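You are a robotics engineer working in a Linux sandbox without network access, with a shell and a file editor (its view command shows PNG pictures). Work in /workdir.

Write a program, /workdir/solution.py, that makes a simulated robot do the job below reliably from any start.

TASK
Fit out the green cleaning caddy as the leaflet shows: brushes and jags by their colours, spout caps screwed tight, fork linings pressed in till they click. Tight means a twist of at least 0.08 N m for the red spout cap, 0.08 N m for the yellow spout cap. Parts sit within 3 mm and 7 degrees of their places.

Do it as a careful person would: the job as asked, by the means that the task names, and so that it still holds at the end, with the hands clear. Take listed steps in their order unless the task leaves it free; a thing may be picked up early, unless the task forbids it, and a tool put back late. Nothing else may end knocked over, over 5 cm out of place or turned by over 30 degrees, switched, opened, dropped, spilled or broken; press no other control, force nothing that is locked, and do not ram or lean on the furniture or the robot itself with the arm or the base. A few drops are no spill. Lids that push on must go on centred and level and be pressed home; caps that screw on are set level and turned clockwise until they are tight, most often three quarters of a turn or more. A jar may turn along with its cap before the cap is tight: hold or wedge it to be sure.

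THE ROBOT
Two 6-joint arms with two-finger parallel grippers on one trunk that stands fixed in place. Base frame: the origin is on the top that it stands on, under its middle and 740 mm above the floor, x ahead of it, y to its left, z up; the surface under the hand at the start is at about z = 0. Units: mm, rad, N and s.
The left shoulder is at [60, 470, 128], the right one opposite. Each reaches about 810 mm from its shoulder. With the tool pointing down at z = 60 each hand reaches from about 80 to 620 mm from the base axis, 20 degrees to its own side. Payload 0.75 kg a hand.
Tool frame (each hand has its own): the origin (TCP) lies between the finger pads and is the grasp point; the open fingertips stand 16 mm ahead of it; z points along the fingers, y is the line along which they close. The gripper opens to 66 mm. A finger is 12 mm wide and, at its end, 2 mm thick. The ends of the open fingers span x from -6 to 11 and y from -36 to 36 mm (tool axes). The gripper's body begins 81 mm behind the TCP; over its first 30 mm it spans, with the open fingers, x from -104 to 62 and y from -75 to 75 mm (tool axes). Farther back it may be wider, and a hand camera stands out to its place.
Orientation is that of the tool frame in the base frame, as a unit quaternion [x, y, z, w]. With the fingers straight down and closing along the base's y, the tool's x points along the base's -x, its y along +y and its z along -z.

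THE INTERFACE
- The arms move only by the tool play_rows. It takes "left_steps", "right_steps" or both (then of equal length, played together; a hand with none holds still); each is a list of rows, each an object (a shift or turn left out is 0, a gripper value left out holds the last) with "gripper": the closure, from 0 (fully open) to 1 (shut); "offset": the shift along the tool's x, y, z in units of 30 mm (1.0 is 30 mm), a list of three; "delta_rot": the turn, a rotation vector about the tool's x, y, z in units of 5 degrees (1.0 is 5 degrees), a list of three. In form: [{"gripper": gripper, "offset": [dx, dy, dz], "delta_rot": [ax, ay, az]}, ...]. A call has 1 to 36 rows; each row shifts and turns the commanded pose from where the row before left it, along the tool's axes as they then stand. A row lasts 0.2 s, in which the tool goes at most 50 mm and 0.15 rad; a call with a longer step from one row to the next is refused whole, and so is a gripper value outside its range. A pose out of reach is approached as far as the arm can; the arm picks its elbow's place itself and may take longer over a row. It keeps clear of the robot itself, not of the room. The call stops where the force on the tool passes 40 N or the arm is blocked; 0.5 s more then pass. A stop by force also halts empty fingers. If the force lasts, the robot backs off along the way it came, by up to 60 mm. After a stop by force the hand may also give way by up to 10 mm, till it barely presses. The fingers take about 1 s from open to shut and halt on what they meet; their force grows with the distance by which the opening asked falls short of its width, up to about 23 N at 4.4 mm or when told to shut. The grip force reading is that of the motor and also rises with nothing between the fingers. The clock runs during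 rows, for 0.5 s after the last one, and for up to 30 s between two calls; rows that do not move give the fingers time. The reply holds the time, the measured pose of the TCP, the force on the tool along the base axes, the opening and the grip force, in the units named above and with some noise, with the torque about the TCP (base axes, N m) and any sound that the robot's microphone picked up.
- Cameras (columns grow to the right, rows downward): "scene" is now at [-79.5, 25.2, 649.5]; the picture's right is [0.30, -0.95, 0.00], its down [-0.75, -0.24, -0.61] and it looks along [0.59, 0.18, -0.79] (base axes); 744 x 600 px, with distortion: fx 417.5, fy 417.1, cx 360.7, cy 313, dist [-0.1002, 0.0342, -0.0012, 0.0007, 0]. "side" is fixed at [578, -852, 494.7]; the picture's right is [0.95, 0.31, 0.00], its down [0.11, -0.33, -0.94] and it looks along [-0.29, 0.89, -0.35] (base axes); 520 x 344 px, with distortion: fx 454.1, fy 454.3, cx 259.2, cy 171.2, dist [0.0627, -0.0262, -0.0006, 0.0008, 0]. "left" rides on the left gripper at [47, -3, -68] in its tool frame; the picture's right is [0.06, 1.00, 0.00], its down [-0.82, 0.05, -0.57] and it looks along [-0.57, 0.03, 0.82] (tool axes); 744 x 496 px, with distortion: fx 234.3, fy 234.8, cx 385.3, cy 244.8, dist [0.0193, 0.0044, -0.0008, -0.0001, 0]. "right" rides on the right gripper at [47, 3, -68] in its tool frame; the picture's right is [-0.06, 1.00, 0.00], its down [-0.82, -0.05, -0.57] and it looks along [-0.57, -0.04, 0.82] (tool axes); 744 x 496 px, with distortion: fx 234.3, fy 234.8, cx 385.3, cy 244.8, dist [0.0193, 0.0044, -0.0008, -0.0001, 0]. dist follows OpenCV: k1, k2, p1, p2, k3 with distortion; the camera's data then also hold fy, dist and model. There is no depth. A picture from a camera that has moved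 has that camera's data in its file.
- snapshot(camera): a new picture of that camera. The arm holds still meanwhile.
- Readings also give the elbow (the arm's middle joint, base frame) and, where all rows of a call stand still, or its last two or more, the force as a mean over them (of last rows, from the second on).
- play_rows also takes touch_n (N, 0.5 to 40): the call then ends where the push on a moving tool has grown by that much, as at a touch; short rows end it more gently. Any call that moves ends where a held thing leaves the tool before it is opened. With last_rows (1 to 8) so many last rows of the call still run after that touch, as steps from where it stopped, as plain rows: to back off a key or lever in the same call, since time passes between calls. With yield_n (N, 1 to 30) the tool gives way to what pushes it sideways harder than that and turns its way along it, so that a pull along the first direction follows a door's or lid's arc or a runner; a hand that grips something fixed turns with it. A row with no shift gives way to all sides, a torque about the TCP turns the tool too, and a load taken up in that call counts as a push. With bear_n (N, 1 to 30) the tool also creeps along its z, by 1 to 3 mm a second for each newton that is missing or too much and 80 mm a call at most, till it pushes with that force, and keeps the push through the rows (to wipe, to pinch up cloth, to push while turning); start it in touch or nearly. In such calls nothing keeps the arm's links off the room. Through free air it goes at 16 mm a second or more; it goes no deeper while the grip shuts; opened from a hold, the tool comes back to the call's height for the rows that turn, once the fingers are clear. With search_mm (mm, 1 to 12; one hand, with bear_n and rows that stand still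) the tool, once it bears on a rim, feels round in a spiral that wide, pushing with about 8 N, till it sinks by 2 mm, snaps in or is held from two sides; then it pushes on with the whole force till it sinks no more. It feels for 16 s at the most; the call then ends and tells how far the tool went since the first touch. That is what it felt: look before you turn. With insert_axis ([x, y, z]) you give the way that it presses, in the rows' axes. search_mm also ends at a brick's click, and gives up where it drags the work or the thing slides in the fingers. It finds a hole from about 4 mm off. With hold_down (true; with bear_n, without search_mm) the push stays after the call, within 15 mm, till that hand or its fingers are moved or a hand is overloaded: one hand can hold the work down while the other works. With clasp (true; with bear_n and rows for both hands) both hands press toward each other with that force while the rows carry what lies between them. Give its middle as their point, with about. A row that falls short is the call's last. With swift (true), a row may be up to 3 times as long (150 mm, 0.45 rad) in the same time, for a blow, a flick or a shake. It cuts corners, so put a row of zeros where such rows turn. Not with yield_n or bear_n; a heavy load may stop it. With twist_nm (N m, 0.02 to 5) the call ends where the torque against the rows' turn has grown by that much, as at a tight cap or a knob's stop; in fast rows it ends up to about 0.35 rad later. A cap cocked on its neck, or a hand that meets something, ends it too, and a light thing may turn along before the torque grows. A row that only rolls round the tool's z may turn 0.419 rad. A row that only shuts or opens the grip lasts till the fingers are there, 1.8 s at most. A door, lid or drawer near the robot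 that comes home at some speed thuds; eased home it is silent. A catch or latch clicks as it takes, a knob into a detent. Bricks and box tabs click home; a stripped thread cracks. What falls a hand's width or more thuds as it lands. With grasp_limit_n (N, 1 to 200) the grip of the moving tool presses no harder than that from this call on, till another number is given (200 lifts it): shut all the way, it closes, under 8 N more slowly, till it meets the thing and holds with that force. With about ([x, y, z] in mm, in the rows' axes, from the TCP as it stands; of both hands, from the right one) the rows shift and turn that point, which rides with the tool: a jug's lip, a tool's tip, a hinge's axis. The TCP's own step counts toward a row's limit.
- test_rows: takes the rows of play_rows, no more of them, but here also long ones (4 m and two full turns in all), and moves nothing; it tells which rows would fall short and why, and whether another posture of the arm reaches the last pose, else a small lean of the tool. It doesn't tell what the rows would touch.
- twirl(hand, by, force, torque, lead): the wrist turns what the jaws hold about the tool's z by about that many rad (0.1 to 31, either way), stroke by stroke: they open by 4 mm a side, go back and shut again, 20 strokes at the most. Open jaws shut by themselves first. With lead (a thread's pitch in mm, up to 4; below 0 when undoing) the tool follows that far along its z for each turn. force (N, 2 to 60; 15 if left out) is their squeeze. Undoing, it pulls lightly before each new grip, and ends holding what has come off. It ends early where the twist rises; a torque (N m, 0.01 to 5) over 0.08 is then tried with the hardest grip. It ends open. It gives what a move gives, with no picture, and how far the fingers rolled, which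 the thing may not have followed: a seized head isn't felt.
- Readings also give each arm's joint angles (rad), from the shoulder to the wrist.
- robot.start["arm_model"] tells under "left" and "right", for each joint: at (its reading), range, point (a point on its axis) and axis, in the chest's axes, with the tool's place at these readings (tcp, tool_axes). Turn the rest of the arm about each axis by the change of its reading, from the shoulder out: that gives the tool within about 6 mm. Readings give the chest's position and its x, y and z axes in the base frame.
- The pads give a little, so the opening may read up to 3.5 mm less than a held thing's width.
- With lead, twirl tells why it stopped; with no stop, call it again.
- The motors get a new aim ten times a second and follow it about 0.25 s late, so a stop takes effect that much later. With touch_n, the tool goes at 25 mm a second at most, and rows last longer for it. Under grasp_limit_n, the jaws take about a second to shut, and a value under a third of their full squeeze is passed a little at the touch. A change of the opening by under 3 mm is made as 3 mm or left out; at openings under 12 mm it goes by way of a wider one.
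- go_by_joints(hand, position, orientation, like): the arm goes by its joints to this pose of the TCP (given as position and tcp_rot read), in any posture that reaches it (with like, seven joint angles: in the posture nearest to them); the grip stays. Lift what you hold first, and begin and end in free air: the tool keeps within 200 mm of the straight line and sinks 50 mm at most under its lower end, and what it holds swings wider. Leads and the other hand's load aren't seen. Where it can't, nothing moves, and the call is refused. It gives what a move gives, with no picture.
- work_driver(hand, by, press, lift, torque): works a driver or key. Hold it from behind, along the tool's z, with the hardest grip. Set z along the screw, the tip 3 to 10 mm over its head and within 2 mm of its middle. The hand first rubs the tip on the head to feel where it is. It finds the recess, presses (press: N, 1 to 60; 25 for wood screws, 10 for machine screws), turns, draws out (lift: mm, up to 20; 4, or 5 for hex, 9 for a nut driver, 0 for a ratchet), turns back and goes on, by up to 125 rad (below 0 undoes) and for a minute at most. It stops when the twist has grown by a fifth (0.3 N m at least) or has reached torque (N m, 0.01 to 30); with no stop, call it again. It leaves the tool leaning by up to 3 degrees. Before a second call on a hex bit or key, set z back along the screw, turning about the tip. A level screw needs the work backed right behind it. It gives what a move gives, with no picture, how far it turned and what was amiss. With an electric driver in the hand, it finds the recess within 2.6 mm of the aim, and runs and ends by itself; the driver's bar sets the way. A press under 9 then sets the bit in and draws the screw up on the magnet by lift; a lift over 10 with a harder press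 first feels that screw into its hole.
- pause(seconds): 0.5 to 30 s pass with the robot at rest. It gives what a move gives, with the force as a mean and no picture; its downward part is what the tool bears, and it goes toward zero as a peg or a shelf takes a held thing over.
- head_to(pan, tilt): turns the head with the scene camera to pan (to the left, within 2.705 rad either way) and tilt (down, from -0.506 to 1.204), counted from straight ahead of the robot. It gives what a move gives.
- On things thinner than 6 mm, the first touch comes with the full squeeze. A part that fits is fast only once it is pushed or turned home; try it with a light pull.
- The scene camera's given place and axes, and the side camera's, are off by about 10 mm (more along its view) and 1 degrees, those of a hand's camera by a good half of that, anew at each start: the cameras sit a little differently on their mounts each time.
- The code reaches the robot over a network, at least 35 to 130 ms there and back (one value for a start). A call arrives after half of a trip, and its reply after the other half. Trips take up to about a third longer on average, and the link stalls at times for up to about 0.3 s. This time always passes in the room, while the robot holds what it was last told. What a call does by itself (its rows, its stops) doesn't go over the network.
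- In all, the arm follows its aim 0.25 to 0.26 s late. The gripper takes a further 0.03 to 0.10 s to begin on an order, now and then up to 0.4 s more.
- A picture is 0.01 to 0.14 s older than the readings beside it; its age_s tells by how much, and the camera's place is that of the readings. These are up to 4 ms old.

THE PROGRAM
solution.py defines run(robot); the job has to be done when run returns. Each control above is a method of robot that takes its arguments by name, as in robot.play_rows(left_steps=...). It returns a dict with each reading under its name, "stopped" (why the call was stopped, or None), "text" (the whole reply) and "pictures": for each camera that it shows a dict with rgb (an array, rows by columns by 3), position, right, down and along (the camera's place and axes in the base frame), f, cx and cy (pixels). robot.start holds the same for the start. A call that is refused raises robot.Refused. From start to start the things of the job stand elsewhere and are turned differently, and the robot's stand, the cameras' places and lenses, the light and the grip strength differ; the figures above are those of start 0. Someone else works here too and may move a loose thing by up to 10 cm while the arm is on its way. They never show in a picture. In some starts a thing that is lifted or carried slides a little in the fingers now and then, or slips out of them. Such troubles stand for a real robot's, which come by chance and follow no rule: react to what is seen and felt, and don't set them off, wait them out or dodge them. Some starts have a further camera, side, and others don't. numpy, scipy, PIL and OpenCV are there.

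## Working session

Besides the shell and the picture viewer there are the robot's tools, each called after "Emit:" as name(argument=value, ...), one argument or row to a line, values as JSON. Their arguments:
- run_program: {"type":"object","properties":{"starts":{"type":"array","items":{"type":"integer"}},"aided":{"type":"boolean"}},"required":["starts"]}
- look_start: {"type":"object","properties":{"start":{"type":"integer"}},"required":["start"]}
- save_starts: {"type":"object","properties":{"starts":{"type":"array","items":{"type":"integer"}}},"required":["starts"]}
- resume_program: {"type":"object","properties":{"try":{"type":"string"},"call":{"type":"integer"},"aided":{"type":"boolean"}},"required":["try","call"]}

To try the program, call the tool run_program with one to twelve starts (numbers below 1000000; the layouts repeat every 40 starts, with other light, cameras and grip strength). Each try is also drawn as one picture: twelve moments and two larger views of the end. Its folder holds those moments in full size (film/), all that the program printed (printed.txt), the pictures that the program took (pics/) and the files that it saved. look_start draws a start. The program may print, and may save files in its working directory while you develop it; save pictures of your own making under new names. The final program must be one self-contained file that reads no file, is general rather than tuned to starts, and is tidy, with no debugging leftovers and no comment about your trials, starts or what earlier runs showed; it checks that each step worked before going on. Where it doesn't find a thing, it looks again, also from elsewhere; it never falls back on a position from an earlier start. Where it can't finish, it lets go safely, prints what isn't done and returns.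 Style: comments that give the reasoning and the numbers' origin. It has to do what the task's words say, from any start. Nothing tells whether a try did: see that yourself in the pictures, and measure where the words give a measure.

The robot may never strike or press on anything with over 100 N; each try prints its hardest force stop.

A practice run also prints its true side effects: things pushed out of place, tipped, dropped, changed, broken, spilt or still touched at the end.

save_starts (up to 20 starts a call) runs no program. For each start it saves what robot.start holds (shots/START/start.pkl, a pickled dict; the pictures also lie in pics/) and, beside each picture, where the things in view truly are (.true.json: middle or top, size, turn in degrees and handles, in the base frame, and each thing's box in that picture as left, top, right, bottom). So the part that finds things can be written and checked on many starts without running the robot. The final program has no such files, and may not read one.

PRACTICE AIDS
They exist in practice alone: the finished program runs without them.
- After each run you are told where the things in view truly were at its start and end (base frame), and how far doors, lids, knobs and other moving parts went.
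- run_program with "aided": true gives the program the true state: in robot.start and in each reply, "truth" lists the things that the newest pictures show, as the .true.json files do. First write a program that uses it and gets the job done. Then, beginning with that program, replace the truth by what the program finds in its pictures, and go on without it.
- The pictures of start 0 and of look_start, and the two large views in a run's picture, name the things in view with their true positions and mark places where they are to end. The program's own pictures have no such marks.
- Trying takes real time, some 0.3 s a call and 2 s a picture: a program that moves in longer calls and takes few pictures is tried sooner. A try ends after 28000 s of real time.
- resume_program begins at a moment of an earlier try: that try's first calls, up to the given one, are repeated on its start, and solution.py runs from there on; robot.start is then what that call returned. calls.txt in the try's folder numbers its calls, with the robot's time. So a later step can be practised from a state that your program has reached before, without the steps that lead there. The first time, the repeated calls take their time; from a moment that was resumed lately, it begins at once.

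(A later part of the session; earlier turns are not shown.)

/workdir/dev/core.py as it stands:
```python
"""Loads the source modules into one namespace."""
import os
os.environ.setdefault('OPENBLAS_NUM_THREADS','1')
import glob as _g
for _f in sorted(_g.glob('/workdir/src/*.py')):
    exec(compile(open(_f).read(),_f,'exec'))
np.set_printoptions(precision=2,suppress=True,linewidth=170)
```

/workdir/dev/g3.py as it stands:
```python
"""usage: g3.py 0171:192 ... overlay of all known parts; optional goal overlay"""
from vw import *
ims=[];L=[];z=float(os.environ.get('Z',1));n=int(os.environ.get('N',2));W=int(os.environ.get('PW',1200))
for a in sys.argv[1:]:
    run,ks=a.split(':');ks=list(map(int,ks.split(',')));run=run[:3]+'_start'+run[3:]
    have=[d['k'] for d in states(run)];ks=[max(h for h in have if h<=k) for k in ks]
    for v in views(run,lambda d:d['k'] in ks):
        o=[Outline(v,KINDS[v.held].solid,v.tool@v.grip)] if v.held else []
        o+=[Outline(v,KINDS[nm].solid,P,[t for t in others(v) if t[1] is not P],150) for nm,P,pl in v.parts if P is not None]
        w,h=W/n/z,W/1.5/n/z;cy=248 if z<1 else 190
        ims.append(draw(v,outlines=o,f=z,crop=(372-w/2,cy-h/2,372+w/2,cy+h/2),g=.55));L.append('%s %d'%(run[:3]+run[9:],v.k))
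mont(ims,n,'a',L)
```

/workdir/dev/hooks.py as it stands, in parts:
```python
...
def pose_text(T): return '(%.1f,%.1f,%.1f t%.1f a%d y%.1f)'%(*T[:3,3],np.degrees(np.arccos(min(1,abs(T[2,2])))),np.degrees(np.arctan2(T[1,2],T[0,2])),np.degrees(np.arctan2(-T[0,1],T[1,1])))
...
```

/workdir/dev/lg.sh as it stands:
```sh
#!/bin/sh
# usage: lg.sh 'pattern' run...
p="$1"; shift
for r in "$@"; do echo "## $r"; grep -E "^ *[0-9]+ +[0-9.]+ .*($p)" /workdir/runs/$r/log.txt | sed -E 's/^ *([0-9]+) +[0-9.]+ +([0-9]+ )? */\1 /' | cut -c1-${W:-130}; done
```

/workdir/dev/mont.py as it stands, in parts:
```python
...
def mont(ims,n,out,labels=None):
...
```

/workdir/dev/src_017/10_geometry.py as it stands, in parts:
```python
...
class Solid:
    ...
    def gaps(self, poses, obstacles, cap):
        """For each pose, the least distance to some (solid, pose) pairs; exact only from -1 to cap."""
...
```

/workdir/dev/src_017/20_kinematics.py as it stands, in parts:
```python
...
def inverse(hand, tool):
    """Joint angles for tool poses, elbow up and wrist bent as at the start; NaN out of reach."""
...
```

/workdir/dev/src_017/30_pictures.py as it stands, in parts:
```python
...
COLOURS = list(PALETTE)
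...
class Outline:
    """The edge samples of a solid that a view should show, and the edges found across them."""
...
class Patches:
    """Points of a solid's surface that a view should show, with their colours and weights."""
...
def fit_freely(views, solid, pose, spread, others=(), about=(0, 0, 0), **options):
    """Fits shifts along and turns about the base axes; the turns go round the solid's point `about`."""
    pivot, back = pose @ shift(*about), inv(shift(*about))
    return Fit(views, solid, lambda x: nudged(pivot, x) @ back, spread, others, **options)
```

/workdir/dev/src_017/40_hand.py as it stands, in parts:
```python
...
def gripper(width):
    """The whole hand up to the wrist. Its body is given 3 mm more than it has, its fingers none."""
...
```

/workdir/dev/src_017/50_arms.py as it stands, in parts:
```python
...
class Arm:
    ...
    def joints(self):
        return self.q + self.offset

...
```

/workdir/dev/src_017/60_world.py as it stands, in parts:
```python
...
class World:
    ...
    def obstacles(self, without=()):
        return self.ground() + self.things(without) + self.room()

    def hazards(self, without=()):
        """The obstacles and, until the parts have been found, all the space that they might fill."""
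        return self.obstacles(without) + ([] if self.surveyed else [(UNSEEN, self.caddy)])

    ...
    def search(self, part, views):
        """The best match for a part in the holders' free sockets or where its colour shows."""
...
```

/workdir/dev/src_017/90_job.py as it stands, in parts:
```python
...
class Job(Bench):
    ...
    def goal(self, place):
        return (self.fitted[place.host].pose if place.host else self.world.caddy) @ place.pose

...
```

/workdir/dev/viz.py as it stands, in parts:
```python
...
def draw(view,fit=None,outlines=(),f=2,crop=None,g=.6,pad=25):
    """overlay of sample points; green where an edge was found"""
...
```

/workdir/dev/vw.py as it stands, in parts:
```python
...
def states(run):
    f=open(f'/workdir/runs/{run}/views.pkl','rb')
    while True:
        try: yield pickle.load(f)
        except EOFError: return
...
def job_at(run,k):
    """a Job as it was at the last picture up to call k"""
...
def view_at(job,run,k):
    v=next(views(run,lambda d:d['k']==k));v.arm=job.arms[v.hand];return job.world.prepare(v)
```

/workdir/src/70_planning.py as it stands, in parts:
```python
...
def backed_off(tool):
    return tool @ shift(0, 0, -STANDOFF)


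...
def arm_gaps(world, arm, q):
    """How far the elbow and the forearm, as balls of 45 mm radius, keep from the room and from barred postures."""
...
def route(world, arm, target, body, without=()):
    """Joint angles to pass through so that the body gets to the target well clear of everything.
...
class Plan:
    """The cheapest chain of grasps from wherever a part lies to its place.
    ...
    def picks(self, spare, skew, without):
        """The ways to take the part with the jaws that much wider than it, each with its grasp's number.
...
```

View /workdir/pics/a.png

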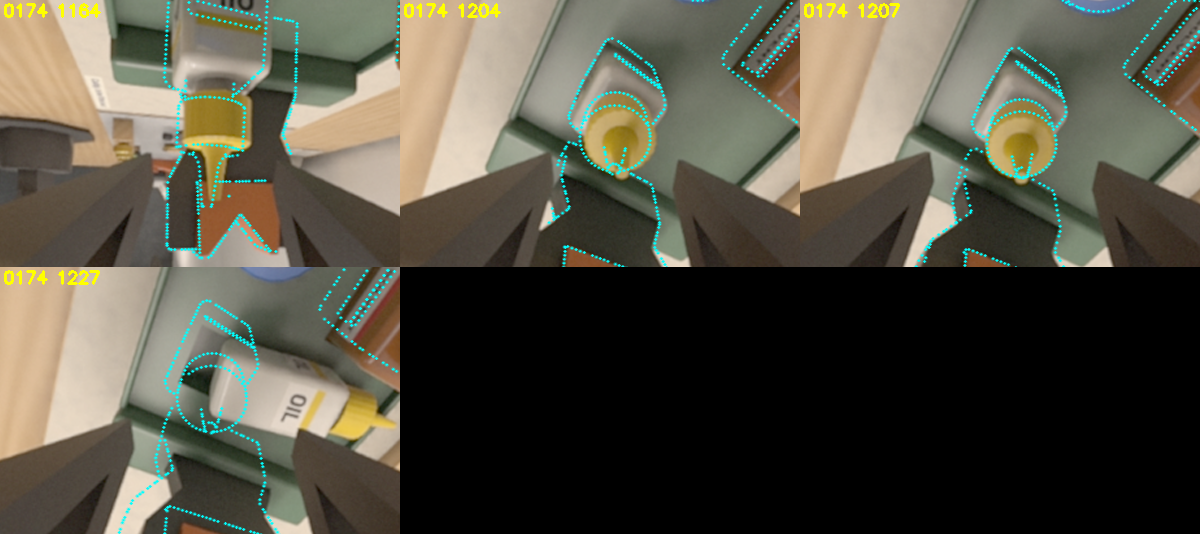

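```bash
cd /workdir/dev; W=170 ./lg.sh "SETBACK|=====|STOP|pick|carry|confirm|shut" 017_start7 | awk '$1>=738 && $1<779' | head -14; cat > r1.py <<'E'
from vw import *
from core import *
job=job_at('017_start9',992);W=job.world;pl=job.PL['yellow cap'];part=next(p for p in W.parts if p.kind is pl.kind)
plan=Plan(W,job.arms,part,pl,job.goal(pl))
for k,p in sorted(plan.picks(22,0,()),key=lambda x:x[1].cost+plan.to_goal[x[0]])[:3]:
    arm=p.arm;t=backed_off(p.tool);q=arm.inverse(t)
    print(arm.hand,core.pose_text(p.tool),'q',q.round(2),'gap',gripper(50).gaps(t[None],W.hazards(),20),arm_gaps(W,arm,q[None]),'now',arm.joints.round(2))
    try: print(len(route(W,arm,t,gripper(round(arm.width)))))
    except Setback as e: print(e)
E
python3 r1.py
```

```text
738 ===== right lining
738 pick fork lining left 13.0 (447.9,614.6,30.4 t30.0 a84 y-95.3) (0, 0, 32) 66.0
742 confirm fork lining 0.92 (456.3,609.2,23.1 t89.7 a84 y7.9) err 0.3,0.2,-1.9 t90
742 pick fork lining left 12.4 (447.5,603.8,30.6 t29.5 a83 y-95.4) (0, 0, 21) 66.0
744 confirm fork lining 0.93 (456.1,608.6,21.5 t89.9 a84 y118.2) err 0.1,-0.4,-3.5 t90
744 pick fork lining left 12.0 (448.4,614.1,29.8 t29.8 a84 y-95.4) (0, 0, 32) 66.0
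746 confirm fork lining 0.93 (456.3,609.2,22.7 t89.7 a84 y11.2) err 0.3,0.2,-2.3 t90
746 pick fork lining left 12.2 (448.6,614.8,29.6 t29.8 a84 y-95.4) (0, 0, 32) 66.0
752 confirm fork lining 0.90 (456.3,609.1,22.7 t90.0 a84 y89.6) err 0.3,0.1,-2.3 t90
755 shut 46.9 of 50.2 [0.6 0.0 0.5 | -0.0 0.1 -0.1]
757 carry False (269.1,545.6,24.5 t90.0 a-14 y-168.4) (293.2,539.1,31.6 t30.0 a-15 y165.0)
771 confirm fork lining 0.95 (297.3,537.6,23.1 t89.9 a-15 y-0.1) err 0.3,-0.4,-1.9 t90
773 pick fork lining left 5.8 (306.9,535.3,30.2 t30.1 a164 y-15.0) (0, 0, 32) 66.0
773 SETBACK there is no clear way
right (125.0,63.6,25.1 t47.2 a120 y134.8) q [ 1.16  0.41  1.82  1.13  0.71 -2.13] gap [19.08] [92.9] now [1.23 0.51 1.49 0.57 0.98 1.74]
4
right (126.7,65.3,25.4 t45.3 a134 y134.9) q [ 1.12  0.52  1.61  0.95  0.96 -1.78] gap [3.36] [114.42] now [1.23 0.51 1.49 0.57 0.98 1.74]
4
left (126.7,65.3,25.4 t45.3 a134 y134.9) q [-1.23  0.88  0.95 -0.35  2.03  2.66] gap [3.36] [90.6] now [-0.27 -0.35  1.79  0.    1.71 -0.27]
3
```

```bash
cd /workdir/dev; W=120 ./lg.sh "=====" 017_start8 | tail -5; W=130 ./lg.sh "feel|down|grip|carry|trim" 017_start8 | awk '$1>=672 && $1<740' | head -42
```

```text
663 ===== left fork
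706 ===== right fork
802 ===== left lining
802 ===== right fork
802 ===== left lining
673 trim 0.90 114 [ 0.24  0.09 -0.35] [-0.    0.09 -0.31] -0.03
677 carry True (310.5,403.8,20.1 t0.0 a0 y-0.1) (315.7,403.7,118.7 t15.0 a179 y-0.1)
680 trim 1.00 73 [ 0.19 -0.12  0.  ] [-0.1  -0.05 -0.14] -0.01
680 grip 0.77 0.76 [-0.7 -0.1 0.3 | -0.0 -0.5 -0.3] [-0.8 -0.1 0.4 | -0.0 -0.8 -0.3]
683 feel r0.0 level 42.8 [ 0.05  0.11 42.61] [ 2.2 -0.6 -0.1]
684 feel r0.0 level 39.3 [ 0.59 -0.08 39.25] [-0.2 -1.   0.3]
685 feel r0.0 level 36.0 [ 0.48  0.38 35.66] [ 2.  -0.9  1.3]
686 feel r0.0 level 33.6 [ 0.46  0.12 33.6 ] [ 1.2 -0.2  1.3]
687 feel r0.0 level 31.1 [ 0.47  0.15 31.97] [0.7 0.  0.4]
688 feel r0.0 level 27.9 [ 0.48  0.26 28.8 ] [ 1.3 -1.3  1.1]
689 feel r0.0 level 25.3 [ 0.46  0.31 26.25] [ 0.7 -0.2 -0.2]
690 feel r0.0 level 21.8 [ 0.38 -0.08 22.87] [1.7 0.3 0.8]
691 feel r0.0 level 18.9 [ 0.35  0.32 19.79] [ 2.3 -1.2  0.4]
692 feel r0.0 level 15.7 [ 0.36  0.02 16.95] [ 0.3 -0.1  0.6]
693 feel r0.0 level 12.6 [ 0.56  0.13 13.12] [ 0.3 -0.8  0.8]
694 feel r0.0 level 9.7 [ 0.42  0.11 10.13] [-0.7  0.3  1.8]
695 feel r0.0 level 7.7 [0.49 0.18 7.81] [ 0.8 -0.5  1.7]
696 feel r0.0 level 5.7 [ 0.83 -0.1   6.52] [-0.2 -0.8  1.1]
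697 feel r1.0 level 4.4 [0.35 0.11 4.6 ] [ 4.8 -0.7 -2.8]
698 feel r0.0 level 0.9 [0.48 0.01 1.6 ] [-0.3 -0.2  0.8]
699 feel r0.0 level -2.0 [ 0.58  0.02 -0.7 ] [-1.6 -0.2  1.2]
700 feel r0.0 level -4.5 [ 1.01 -0.01 -0.88] [-0.4 -0.2 14.1]
701 feel r1.0 level -2.5 [ 0.85  0.02 -0.93] [-1.7 -0.2  2.2]
701 down True [0.8 0.0 -0.9 | -0.1 -0.3 0.1] [-1.7 -0.2  2.2]
706 trim 0.98 168 [ 0.24 -0.83 -0.48] [ 0.17 -0.05 -0.25] -0.05
712 trim 0.93 98 [ 1.12 -0.26 -0.76] [ 0.02  0.16 -0.26] -0.38
718 trim 0.89 48 [ 0.34 -0.07 -0.08] [-0.07 -0.04 -0.26] 0.02
723 carry True (309.8,79.8,20.1 t0.0 a0 y-0.1) (315.5,79.7,119.1 t14.0 a179 y-0.1)
726 trim 0.93 165 [-0.48 -0.37  0.28] [ 0.    0.13 -0.22] -0.00
726 grip 0.78 0.80 [-0.2 0.1 0.1 | -0.1 0.1 0.0] [-1.3 -0.0 0.8 | 0.1 -1.3 0.1]
730 feel r0.0 level 42.3 [ 0.43 -0.68 42.05] [ 3.4 -3.7  0.5]
731 feel r0.0 level 39.1 [ 0.45 -0.05 41.26] [0.2 0.9 3.6]
732 feel r1.0 level 38.9 [ 0.41 -0.19 41.16] [ 1.2 -0.3 -0.7]
733 feel r1.4 level 36.8 [ 0.67 -0.43 41.03] [ 1.1 -3.4  3. ]
734 feel r1.8 level 36.4 [-0.46  0.22 40.96] [ 0.2 -1.   0.8]
735 feel r2.2 level 34.9 [ 0.56 -0.95 41.03] [ 0.7 -1.5  1.9]
736 feel r2.6 level 34.0 [ 0.11 -0.61 40.92] [-3.5  6.8  4.7]
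737 feel r3.0 level 34.3 [ 0.04 -0.42 40.8 ] [ 3.9 -5.1  2.4]
738 feel r3.4 level 33.6 [-1.48  0.25 40.34] [-3.4  3.6  3.7]
739 feel r3.8 level 33.4 [-0.45 -1.4  40.43] [ 1.7 -3.9  4. ]
```

```bash
cd /workdir/dev; W=130 ./lg.sh "feel|down|grip|SETB" 017_start8 | awk '$1>=740 && $1<803' | awk '/feel/{n++; if(n%3)next} 1' | uniq | head -32; Z=1.5 N=3 python3 g3.py 0178:726,747,765
```

```text
742 feel r5.0 level 33.8 [-2.91  0.88 39.58] [-2.5  4.2  1.8]
742 down False [-2.9 0.9 39.6 | -0.8 -0.4 0.3] [-2.5  4.2  1.8]
745 grip 0.77 0.83 [-0.8 0.0 0.2 | 0.2 -1.5 -0.3] [-1.4 -0.1 0.6 | 0.4 -3.3 -0.0]
751 feel r1.0 level 40.0 [-0.43  0.16 40.92] [ 0.7  0.3 -1. ]
754 feel r2.2 level 35.3 [ 1.41 -0.91 40.78] [ 0.9 -1.9  1.2]
757 feel r3.4 level 34.9 [ 0.59 -0.44 40.22] [-0.5  1.   4.9]
760 feel r4.6 level 34.6 [ 1.73 -1.84 40.38] [ 2.8 -5.   4.5]
761 down False [-2.0 0.7 39.9 | -0.7 -0.5 0.2] [-2.6  3.7  1.6]
764 grip 0.74 0.81 [-0.9 0.0 0.2 | 0.2 -2.7 -0.3] [-1.3 -0.0 0.5 | 0.5 -4.3 -0.1]
769 feel r0.0 level 39.1 [-0.25 -0.33 40.51] [ 2.4 -1.5  4.8]
772 feel r1.8 level 36.3 [ 0.45 -0.28 40.32] [-2.4  3.  -1.8]
775 feel r3.0 level 34.2 [ 1.23 -1.26 39.92] [ 4.4 -4.7  3.9]
778 feel r4.2 level 34.1 [ 0.26 -0.26 39.56] [-2.4  3.8  3.9]
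780 down False [-1.9 0.5 39.0 | -0.7 -0.4 0.2] [-3.2  4.3  1.8]
783 grip 0.72 0.79 [-2.2 0.1 0.6 | 0.1 -3.8 -0.3] [-1.0 -0.0 0.2 | 0.4 -5.6 -0.2]
787 feel r0.0 level 42.3 [ 0.94  0.18 42.11] [ 4.5 -5.   0.2]
790 feel r1.0 level 37.3 [ 0.59  0.   39.21] [ 3.  -3.3  1.8]
793 feel r2.2 level 35.3 [ 1.17 -0.33 39.  ] [ 2.5 -4.1  2.9]
796 feel r3.4 level 33.8 [-0.11  0.41 38.76] [-3.2  3.5  2.7]
799 feel r4.6 level 33.7 [ 0.68 -1.01 38.43] [ 2.6 -5.   3.5]
800 down False [-1.2 0.8 37.9 | -0.6 -0.5 0.5] [-2.6  4.3  3.1]
802 SETBACK the right fork does not go in
802 SETBACK there is nowhere to put the fork
```

View /workdir/pics/a.png

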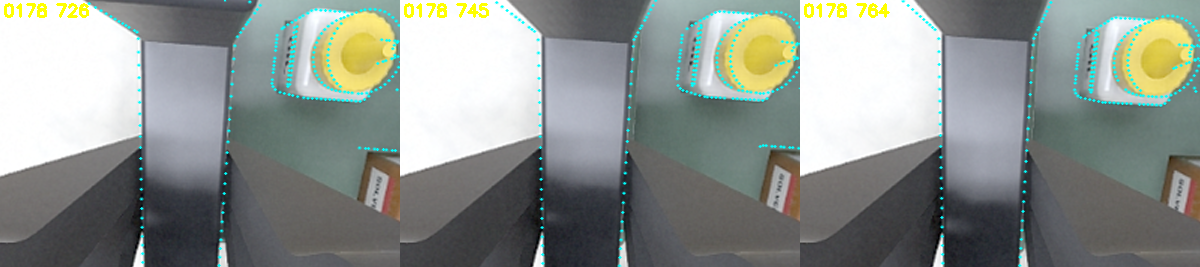

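```bash
cd /workdir/dev; cat > st.py <<'E'
"""insertion attempts per place"""
import sys,os,re,collections
A=collections.defaultdict(list)
for run in sorted(r for r in os.listdir('/workdir/runs') if r[:3] in sys.argv[1:]):
    place=None;n=0;rmax=0
    for line in open(f'/workdir/runs/{run}/log.txt'):
        m=re.search(r'===== (.*)',line)
        if m: place=m.group(1).strip()
        m=re.search(r'feel r([\d.]+)',line)
        if m: rmax=max(rmax,float(m.group(1)))
        if ' down ' in line: A[place].append('%.0f'%rmax if 'True' in line else 'X');rmax=0
for k,v in A.items(): print(k.ljust(15),''.join(v))
E
python3 st.py 017; for s in 0 1 3 4 5 6 7 9; do W=130 ./lg.sh "=====|grip|down" 017_start$s | awk '/=====/{c=($0~/fork/)} c&&/grip/{printf "%s/%s sw %s/%s  ",$3,$4,$10,$17} c&&/down/{printf "%s %s| ",$3,$4}'; echo; done
```

```text
tip block       11XXX11111111
brass guide     11141112421
patch tin       1121111111
red jag         211011111
yellow jag      200130121
blue jag        010000010
red brush       2101X20002
yellow brush    110121112
blue brush      33031120
solvent bottle  111111111111111
red cap         555XX5XXXX55155
rod handle      1111111111
left fork       211111111
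right fork      1111121XXXX1
left lining     111111X1
right lining    11X111
oil bottle      111111
yellow cap      55551
0.75/0.76 sw 0.6/0.5  True [-0.8| 0.52/0.87 sw 0.1/1.8  True [-1.8| 
0.94/0.97 sw -0.0/0.4  True [-2.1| 0.88/0.88 sw -0.1/-0.1  True [0.0| 
0.88/0.88 sw 0.3/0.3  True [0.7| 0.87/0.88 sw 0.3/0.3  True [1.1| 
0.78/0.79 sw -0.4/-0.4  True [0.9| 0.80/0.76 sw -0.3/-0.7  True [1.0| 
0.83/0.85 sw -0.3/-0.3  True [0.6| 0.81/0.78 sw 0.0/0.6  True [-1.8| 
0.64/0.61 sw 0.4/0.6  True [-0.9| 0.91/0.97 sw 0.6/0.9  True [-1.9| 
0.76/0.76 sw 1.0/1.0  True [-2.1| 0.77/0.78 sw -0.4/-0.4  True [-1.2| 
0.75/0.79 sw 0.1/0.1  True [-0.3| 0.86/0.84 sw -0.1/0.4  True [-0.1| 
```

```bash
cd /workdir/dev; W=140 ./lg.sh "=====|SETB|confirm|detect|pick|STOP" 017_start3 | awk '/=====/{c=($0~/blue brush/)} c' | head -14; for s in 0 1 4 5 6 8; do ./lg.sh "final" 017_start$s | awk '/final/{for(i=3;i<=NF;i++) if($i~/^0\.[0-9][0-9]$/){printf "%s%s:%s(%s) ",substr($3,1,1),substr($4,1,3),$i,$(i-1);break}}'; echo; done
```

```text
886 ===== blue brush
888 pick blue brush left 4.2 (451.8,152.7,49.3 t14.7 a79 y-100.4) (0, 0, 20) 23.0
892 confirm blue brush 0.48 (455.2,155.7,56.0 t0.4 a-166 y2.5) err 0.2,-0.3,0.0 t0
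892 SETBACK the blue brush is no longer where it was
896 detect blue brush 0.73 (452.2,157.0,56.0 t0.7 a93 y0.9) err -2.8,1.0,0.0 t0
896 pick blue brush left 4.2 (450.4,153.8,49.4 t14.3 a75 y-104.0) (0, 0, 20) 23.0
900 confirm blue brush 0.45 (452.6,156.4,56.0 t1.0 a125 y-4.2) err -2.4,0.4,0.0 t0
900 SETBACK the blue brush is no longer where it was
904 detect blue brush 0.69 (452.3,157.0,56.0 t0.7 a87 y-2.4) err -2.7,1.0,0.0 t0
904 pick blue brush left 4.2 (450.2,153.9,49.4 t14.3 a71 y-107.3) (0, 0, 20) 23.0
908 confirm blue brush 0.47 (452.5,156.4,56.0 t0.8 a132 y-7.3) err -2.5,0.4,0.0 t0
908 SETBACK the blue brush is no longer where it was
912 detect blue brush 0.61 (452.3,156.9,56.0 t0.8 a70 y-3.1) err -2.7,0.9,0.0 t0
912 pick blue brush left 4.2 (448.6,154.4,49.4 t14.2 a56 y-123.1) (0, 0, 20) 23.0
tblo:0.98(1) bgui:0.66(2) ptin:0.85(1) rjag:0.73(1) yjag:0.86(1) bjag:0.76(1) rbru:0.70(1) ybru:0.70(2) bbru:0.83(1) sbot:0.74(2) rcap:0.88(2) rhan:0.75(2) lfor:0.00(0) rfor:0.72(1) llin:0.00(0) rlin:0.00(0) 
bgui:0.75(2) ptin:0.88(2) sbot:0.75(2) rcap:0.76(2) rhan:0.85(2) lfor:0.88(1) rfor:0.36(1) llin:0.93(1) rlin:0.96(1) 
tblo:0.87(1) bgui:0.64(2) ptin:0.98(1) rjag:0.61(1) yjag:0.76(1) bjag:0.76(1) rbru:0.48(1) ybru:0.70(1) bbru:0.73(1) sbot:0.65(2) obot:0.57(1) rcap:0.86(2) rhan:0.73(1) lfor:0.48(1) rfor:0.87(1) llin:0.49(1) rlin:0.96(1) 
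tblo:0.98(2) bgui:0.74(1) ptin:0.82(2) rjag:0.80(2) yjag:0.82(2) bjag:0.84(2) rbru:0.78(2) ybru:0.73(2) bbru:0.86(2) sbot:0.80(1) obot:0.84(2) rcap:0.74(1) ycap:0.72(2) rhan:0.82(2) lfor:0.84(1) rfor:0.80(1) llin:0.00(0) 
tblo:0.99(1) bgui:0.76(2) ptin:0.86(1) rjag:0.79(1) yjag:0.93(1) bjag:0.90(1) rbru:0.77(1) ybru:0.71(1) bbru:0.91(1) sbot:0.72(2) obot:0.80(1) rcap:0.91(2) ycap:0.94(1) rhan:0.85(2) lfor:0.00(0) rfor:0.00(0) llin:0.00(0) rlin:0.00(0) 
tblo:0.00(0) bgui:0.67(1) ptin:0.96(1) rjag:0.68(1) yjag:0.90(1) bjag:0.00(0) rbru:0.00(0) ybru:0.00(0) bbru:0.00(0) sbot:0.74(1) obot:0.00(0) rcap:0.52(1) ycap:0.68(1) rhan:0.00(0) lfor:0.00(0) 
```

```bash
cd /workdir/dev; cat > c1.py <<'E'
from vw import *
from core import *
run='017_start3';k=[d['k'] for d in states(run) if d['k']<=892][-1];job=job_at(run,k);v=view_at(job,run,k);W=job.world
part=next(p for p in W.parts if p.kind.name=='blue brush')
oth=W.obstacles([part]);f=fit_freely([v],part.kind.solid,part.pose,(6,6,.1,.04,.04,.2),oth,part.kind.solid.centre,reaches=(10,6,4,3));p=Patches(v,part.kind.solid,f.pose,oth,2)
print(f.support,p.support,p.share,{COLOURS[c]:(p.suits[p.colours==c].mean().round(2),(p.colours==c).sum()) for c in set(p.colours)})
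mont([draw(v,outlines=[],f=400,crop=(280,60,460,280),g=.55),draw(v,outlines=[Outline(v,part.kind.solid,f.pose,oth)],f=400,crop=(280,60,460,280),g=.55)],2,'a',['',''])
E
python3 c1.py; sed -n '/^COLOURS/,/^class View/p' ../src/*.py | head -40; sed -n '/def balance/,/def sample/p' ../src/30_pictures.py | head -50
```

```text
0.84562224 0.573875102755456 1.0 {'copper': (np.float32(0.84), np.int64(10)), 'blue': (np.float32(0.01), np.int64(2))}
COLOURS = list(PALETTE)


def in_sight(eye, points, obstacles, margin):
    """Which points can be seen from the eye past some (solid, pose) pairs."""
    shown, rays = np.ones(len(points), bool), unit(points - eye)
    for solid, pose in obstacles:
        to_centre = apply(pose, solid.centre) - eye
        close = shown & (to_centre @ to_centre - (rays @ to_centre) ** 2 < (solid.radius + abs(margin)) ** 2)
        if close.any():
            back = inv(pose)
            shown[close] = ~solid.hides(apply(back, eye), apply(back, points[close]), margin)
    return shown


@functools.lru_cache(maxsize=4)
def undistortion(size, f, fy, cx, cy, *dist):
    """Where each pixel of the ideal picture lies in the real one, and which ones lie well inside it."""
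    lens, ideal = (np.array([[f, 0, cx], [0, vertical, cy], [0, 0, 1]]) for vertical in (fy, f))
    xs, ys = cv2.initUndistortRectifyMap(lens, np.array(dist), None, ideal, size, cv2.CV_32FC1)
    return xs, ys, (np.minimum(xs, ys) > 3) & (xs < size[0] - 4) & (ys < size[1] - 4)


@functools.lru_cache(maxsize=4)
def edge_distance(view):
    """For each of 8 directions, every pixel's distance to the nearest edge running that way."""
    smooth = cv2.GaussianBlur(view.rgb.astype(np.float32), (0, 0), 0.8)
    dx, dy = (cv2.Sobel(smooth, cv2.CV_32F, *d, scale=0.25) for d in ((1, 0), (0, 1)))
    ones = np.ones((1, 3))
    xx, yy, xy, light = (cv2.transform(image, ones) for image in (dx * dx, dy * dy, dx * dy, smooth))
    normal = 0.5 * np.arctan2(2 * xy, xx - yy)
    contrast = 1000 * np.sqrt(xx + yy) / (light / 3 + 40)
    thin = cv2.Canny(*((contrast * f(normal)).astype(np.int16) for f in (np.cos, np.sin)), 50, 80, L2gradient=True)
    on_edge = np.nonzero((thin > 0) & view.valid)
    maps = np.ones((8,) + thin.shape, np.uint8)
    for rounded in (np.floor, np.ceil):
        maps[(rounded(normal[on_edge] * 8 / np.pi).astype(int) % 8, *on_edge)] = 0
    return np.array([cv2.convertScaleAbs(cv2.distanceTransform(m, cv2.DIST_L2, 3), alpha=8) for m in maps])  # in 1/8 px


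    def balance(self, white):
        """Given the mat's colour in this picture, rates how well each pixel suits each colour."""
        levels = np.arange(4, 256, 8.0)
        ratios = np.stack(np.meshgrid(levels, levels, levels, indexing="ij"), -1).reshape(-1, 3) / white
        logs = np.log(np.c_[ratios, ratios.mean(1)] + 0.12)  # the 0.12 tames the grain of dark pixels
        features = np.c_[logs[:, 0] - logs[:, 1], logs[:, 1] - logs[:, 2], logs[:, 3]]
        likely = np.array([(1 + (((features - mean) / scatter) ** 2).sum(1) / 8) ** -5.5 / np.prod(scatter)
                           for mean, scatter in PALETTE.values()])
        self.suits = np.sqrt(likely / likely.max(0)).astype(np.float16)
        self.codes = ((cv2.GaussianBlur(self.rgb, (0, 0), 0.7) >> 3) @ (1024, 32, 1)).astype(np.uint16)

    def in_colour(self, uv, colours):
        """How well the pixels at samples (the last axis) suit the samples' colours, from 0 to 1."""
        u, v = self.indices(uv)
        return self.suits[colours, self.codes[v, u]].astype(np.float32)

    def mask(self, colour):
        """The pixels that clearly have this colour."""
        return (self.suits[COLOURS.index(colour)] > 0.7).view(np.uint8)[self.codes]

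    def indices(self, uv):
        return (np.clip(uv[..., k] + 0.5, 0, self.size[k] - 1).astype(int) for k in (0, 1))

    def on_edges(self, uv, across, blur):
        """How well samples (the last axis) lie on edges of their own direction, from 0 to 1."""
        index = np.round(np.arctan2(across[:, 1], across[:, 0]) * 8 / np.pi).astype(int) % 8
        u, v = self.indices(uv)
        return np.exp(-0.5 * (np.arange(256) / 8 / blur) ** 2).astype(np.float32)[edge_distance(self)[index, v, u]]


def in_the_way(views, centre, radius, obstacles):
    """Those of some (solid, pose) pairs that may hide a part of this ball in one of the views."""
    points = np.vstack([np.linspace(centre, view.eye, 25) for view in views])
    return [(solid, pose) for solid, pose in obstacles if solid.distance(apply(inv(pose), points)).min() < radius + 8]


class Outline:
    """The edge samples of a solid that a view should show, and the edges found across them."""

    def __init__(self, view, solid, pose, others=(), limit=400):
        self.view = view
        shown = solid.seen_from(apply(inv(pose), view.eye))
        shown = shown[view.shows(apply(pose, solid.edges.points[shown]), others)]
        ends = [view.project(apply(pose, solid.edges.points[shown] + s * solid.edges.spans[shown])) for s in (-0.5, 0.5)]
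        # Samples are thinned to an even pitch in the picture, 3 px at the closest.
        run = np.cumsum(np.minimum(np.linalg.norm(ends[1] - ends[0], axis=1), 8.0))
        pitch = max(3.0, run[-1] / limit) if len(run) else 1.0
        keep = np.diff(np.floor(run / pitch), prepend=0) > 0
        self.points = solid.edges.points[shown[keep]]
        self.uv = (ends[0] + ends[1])[keep] / 2
```

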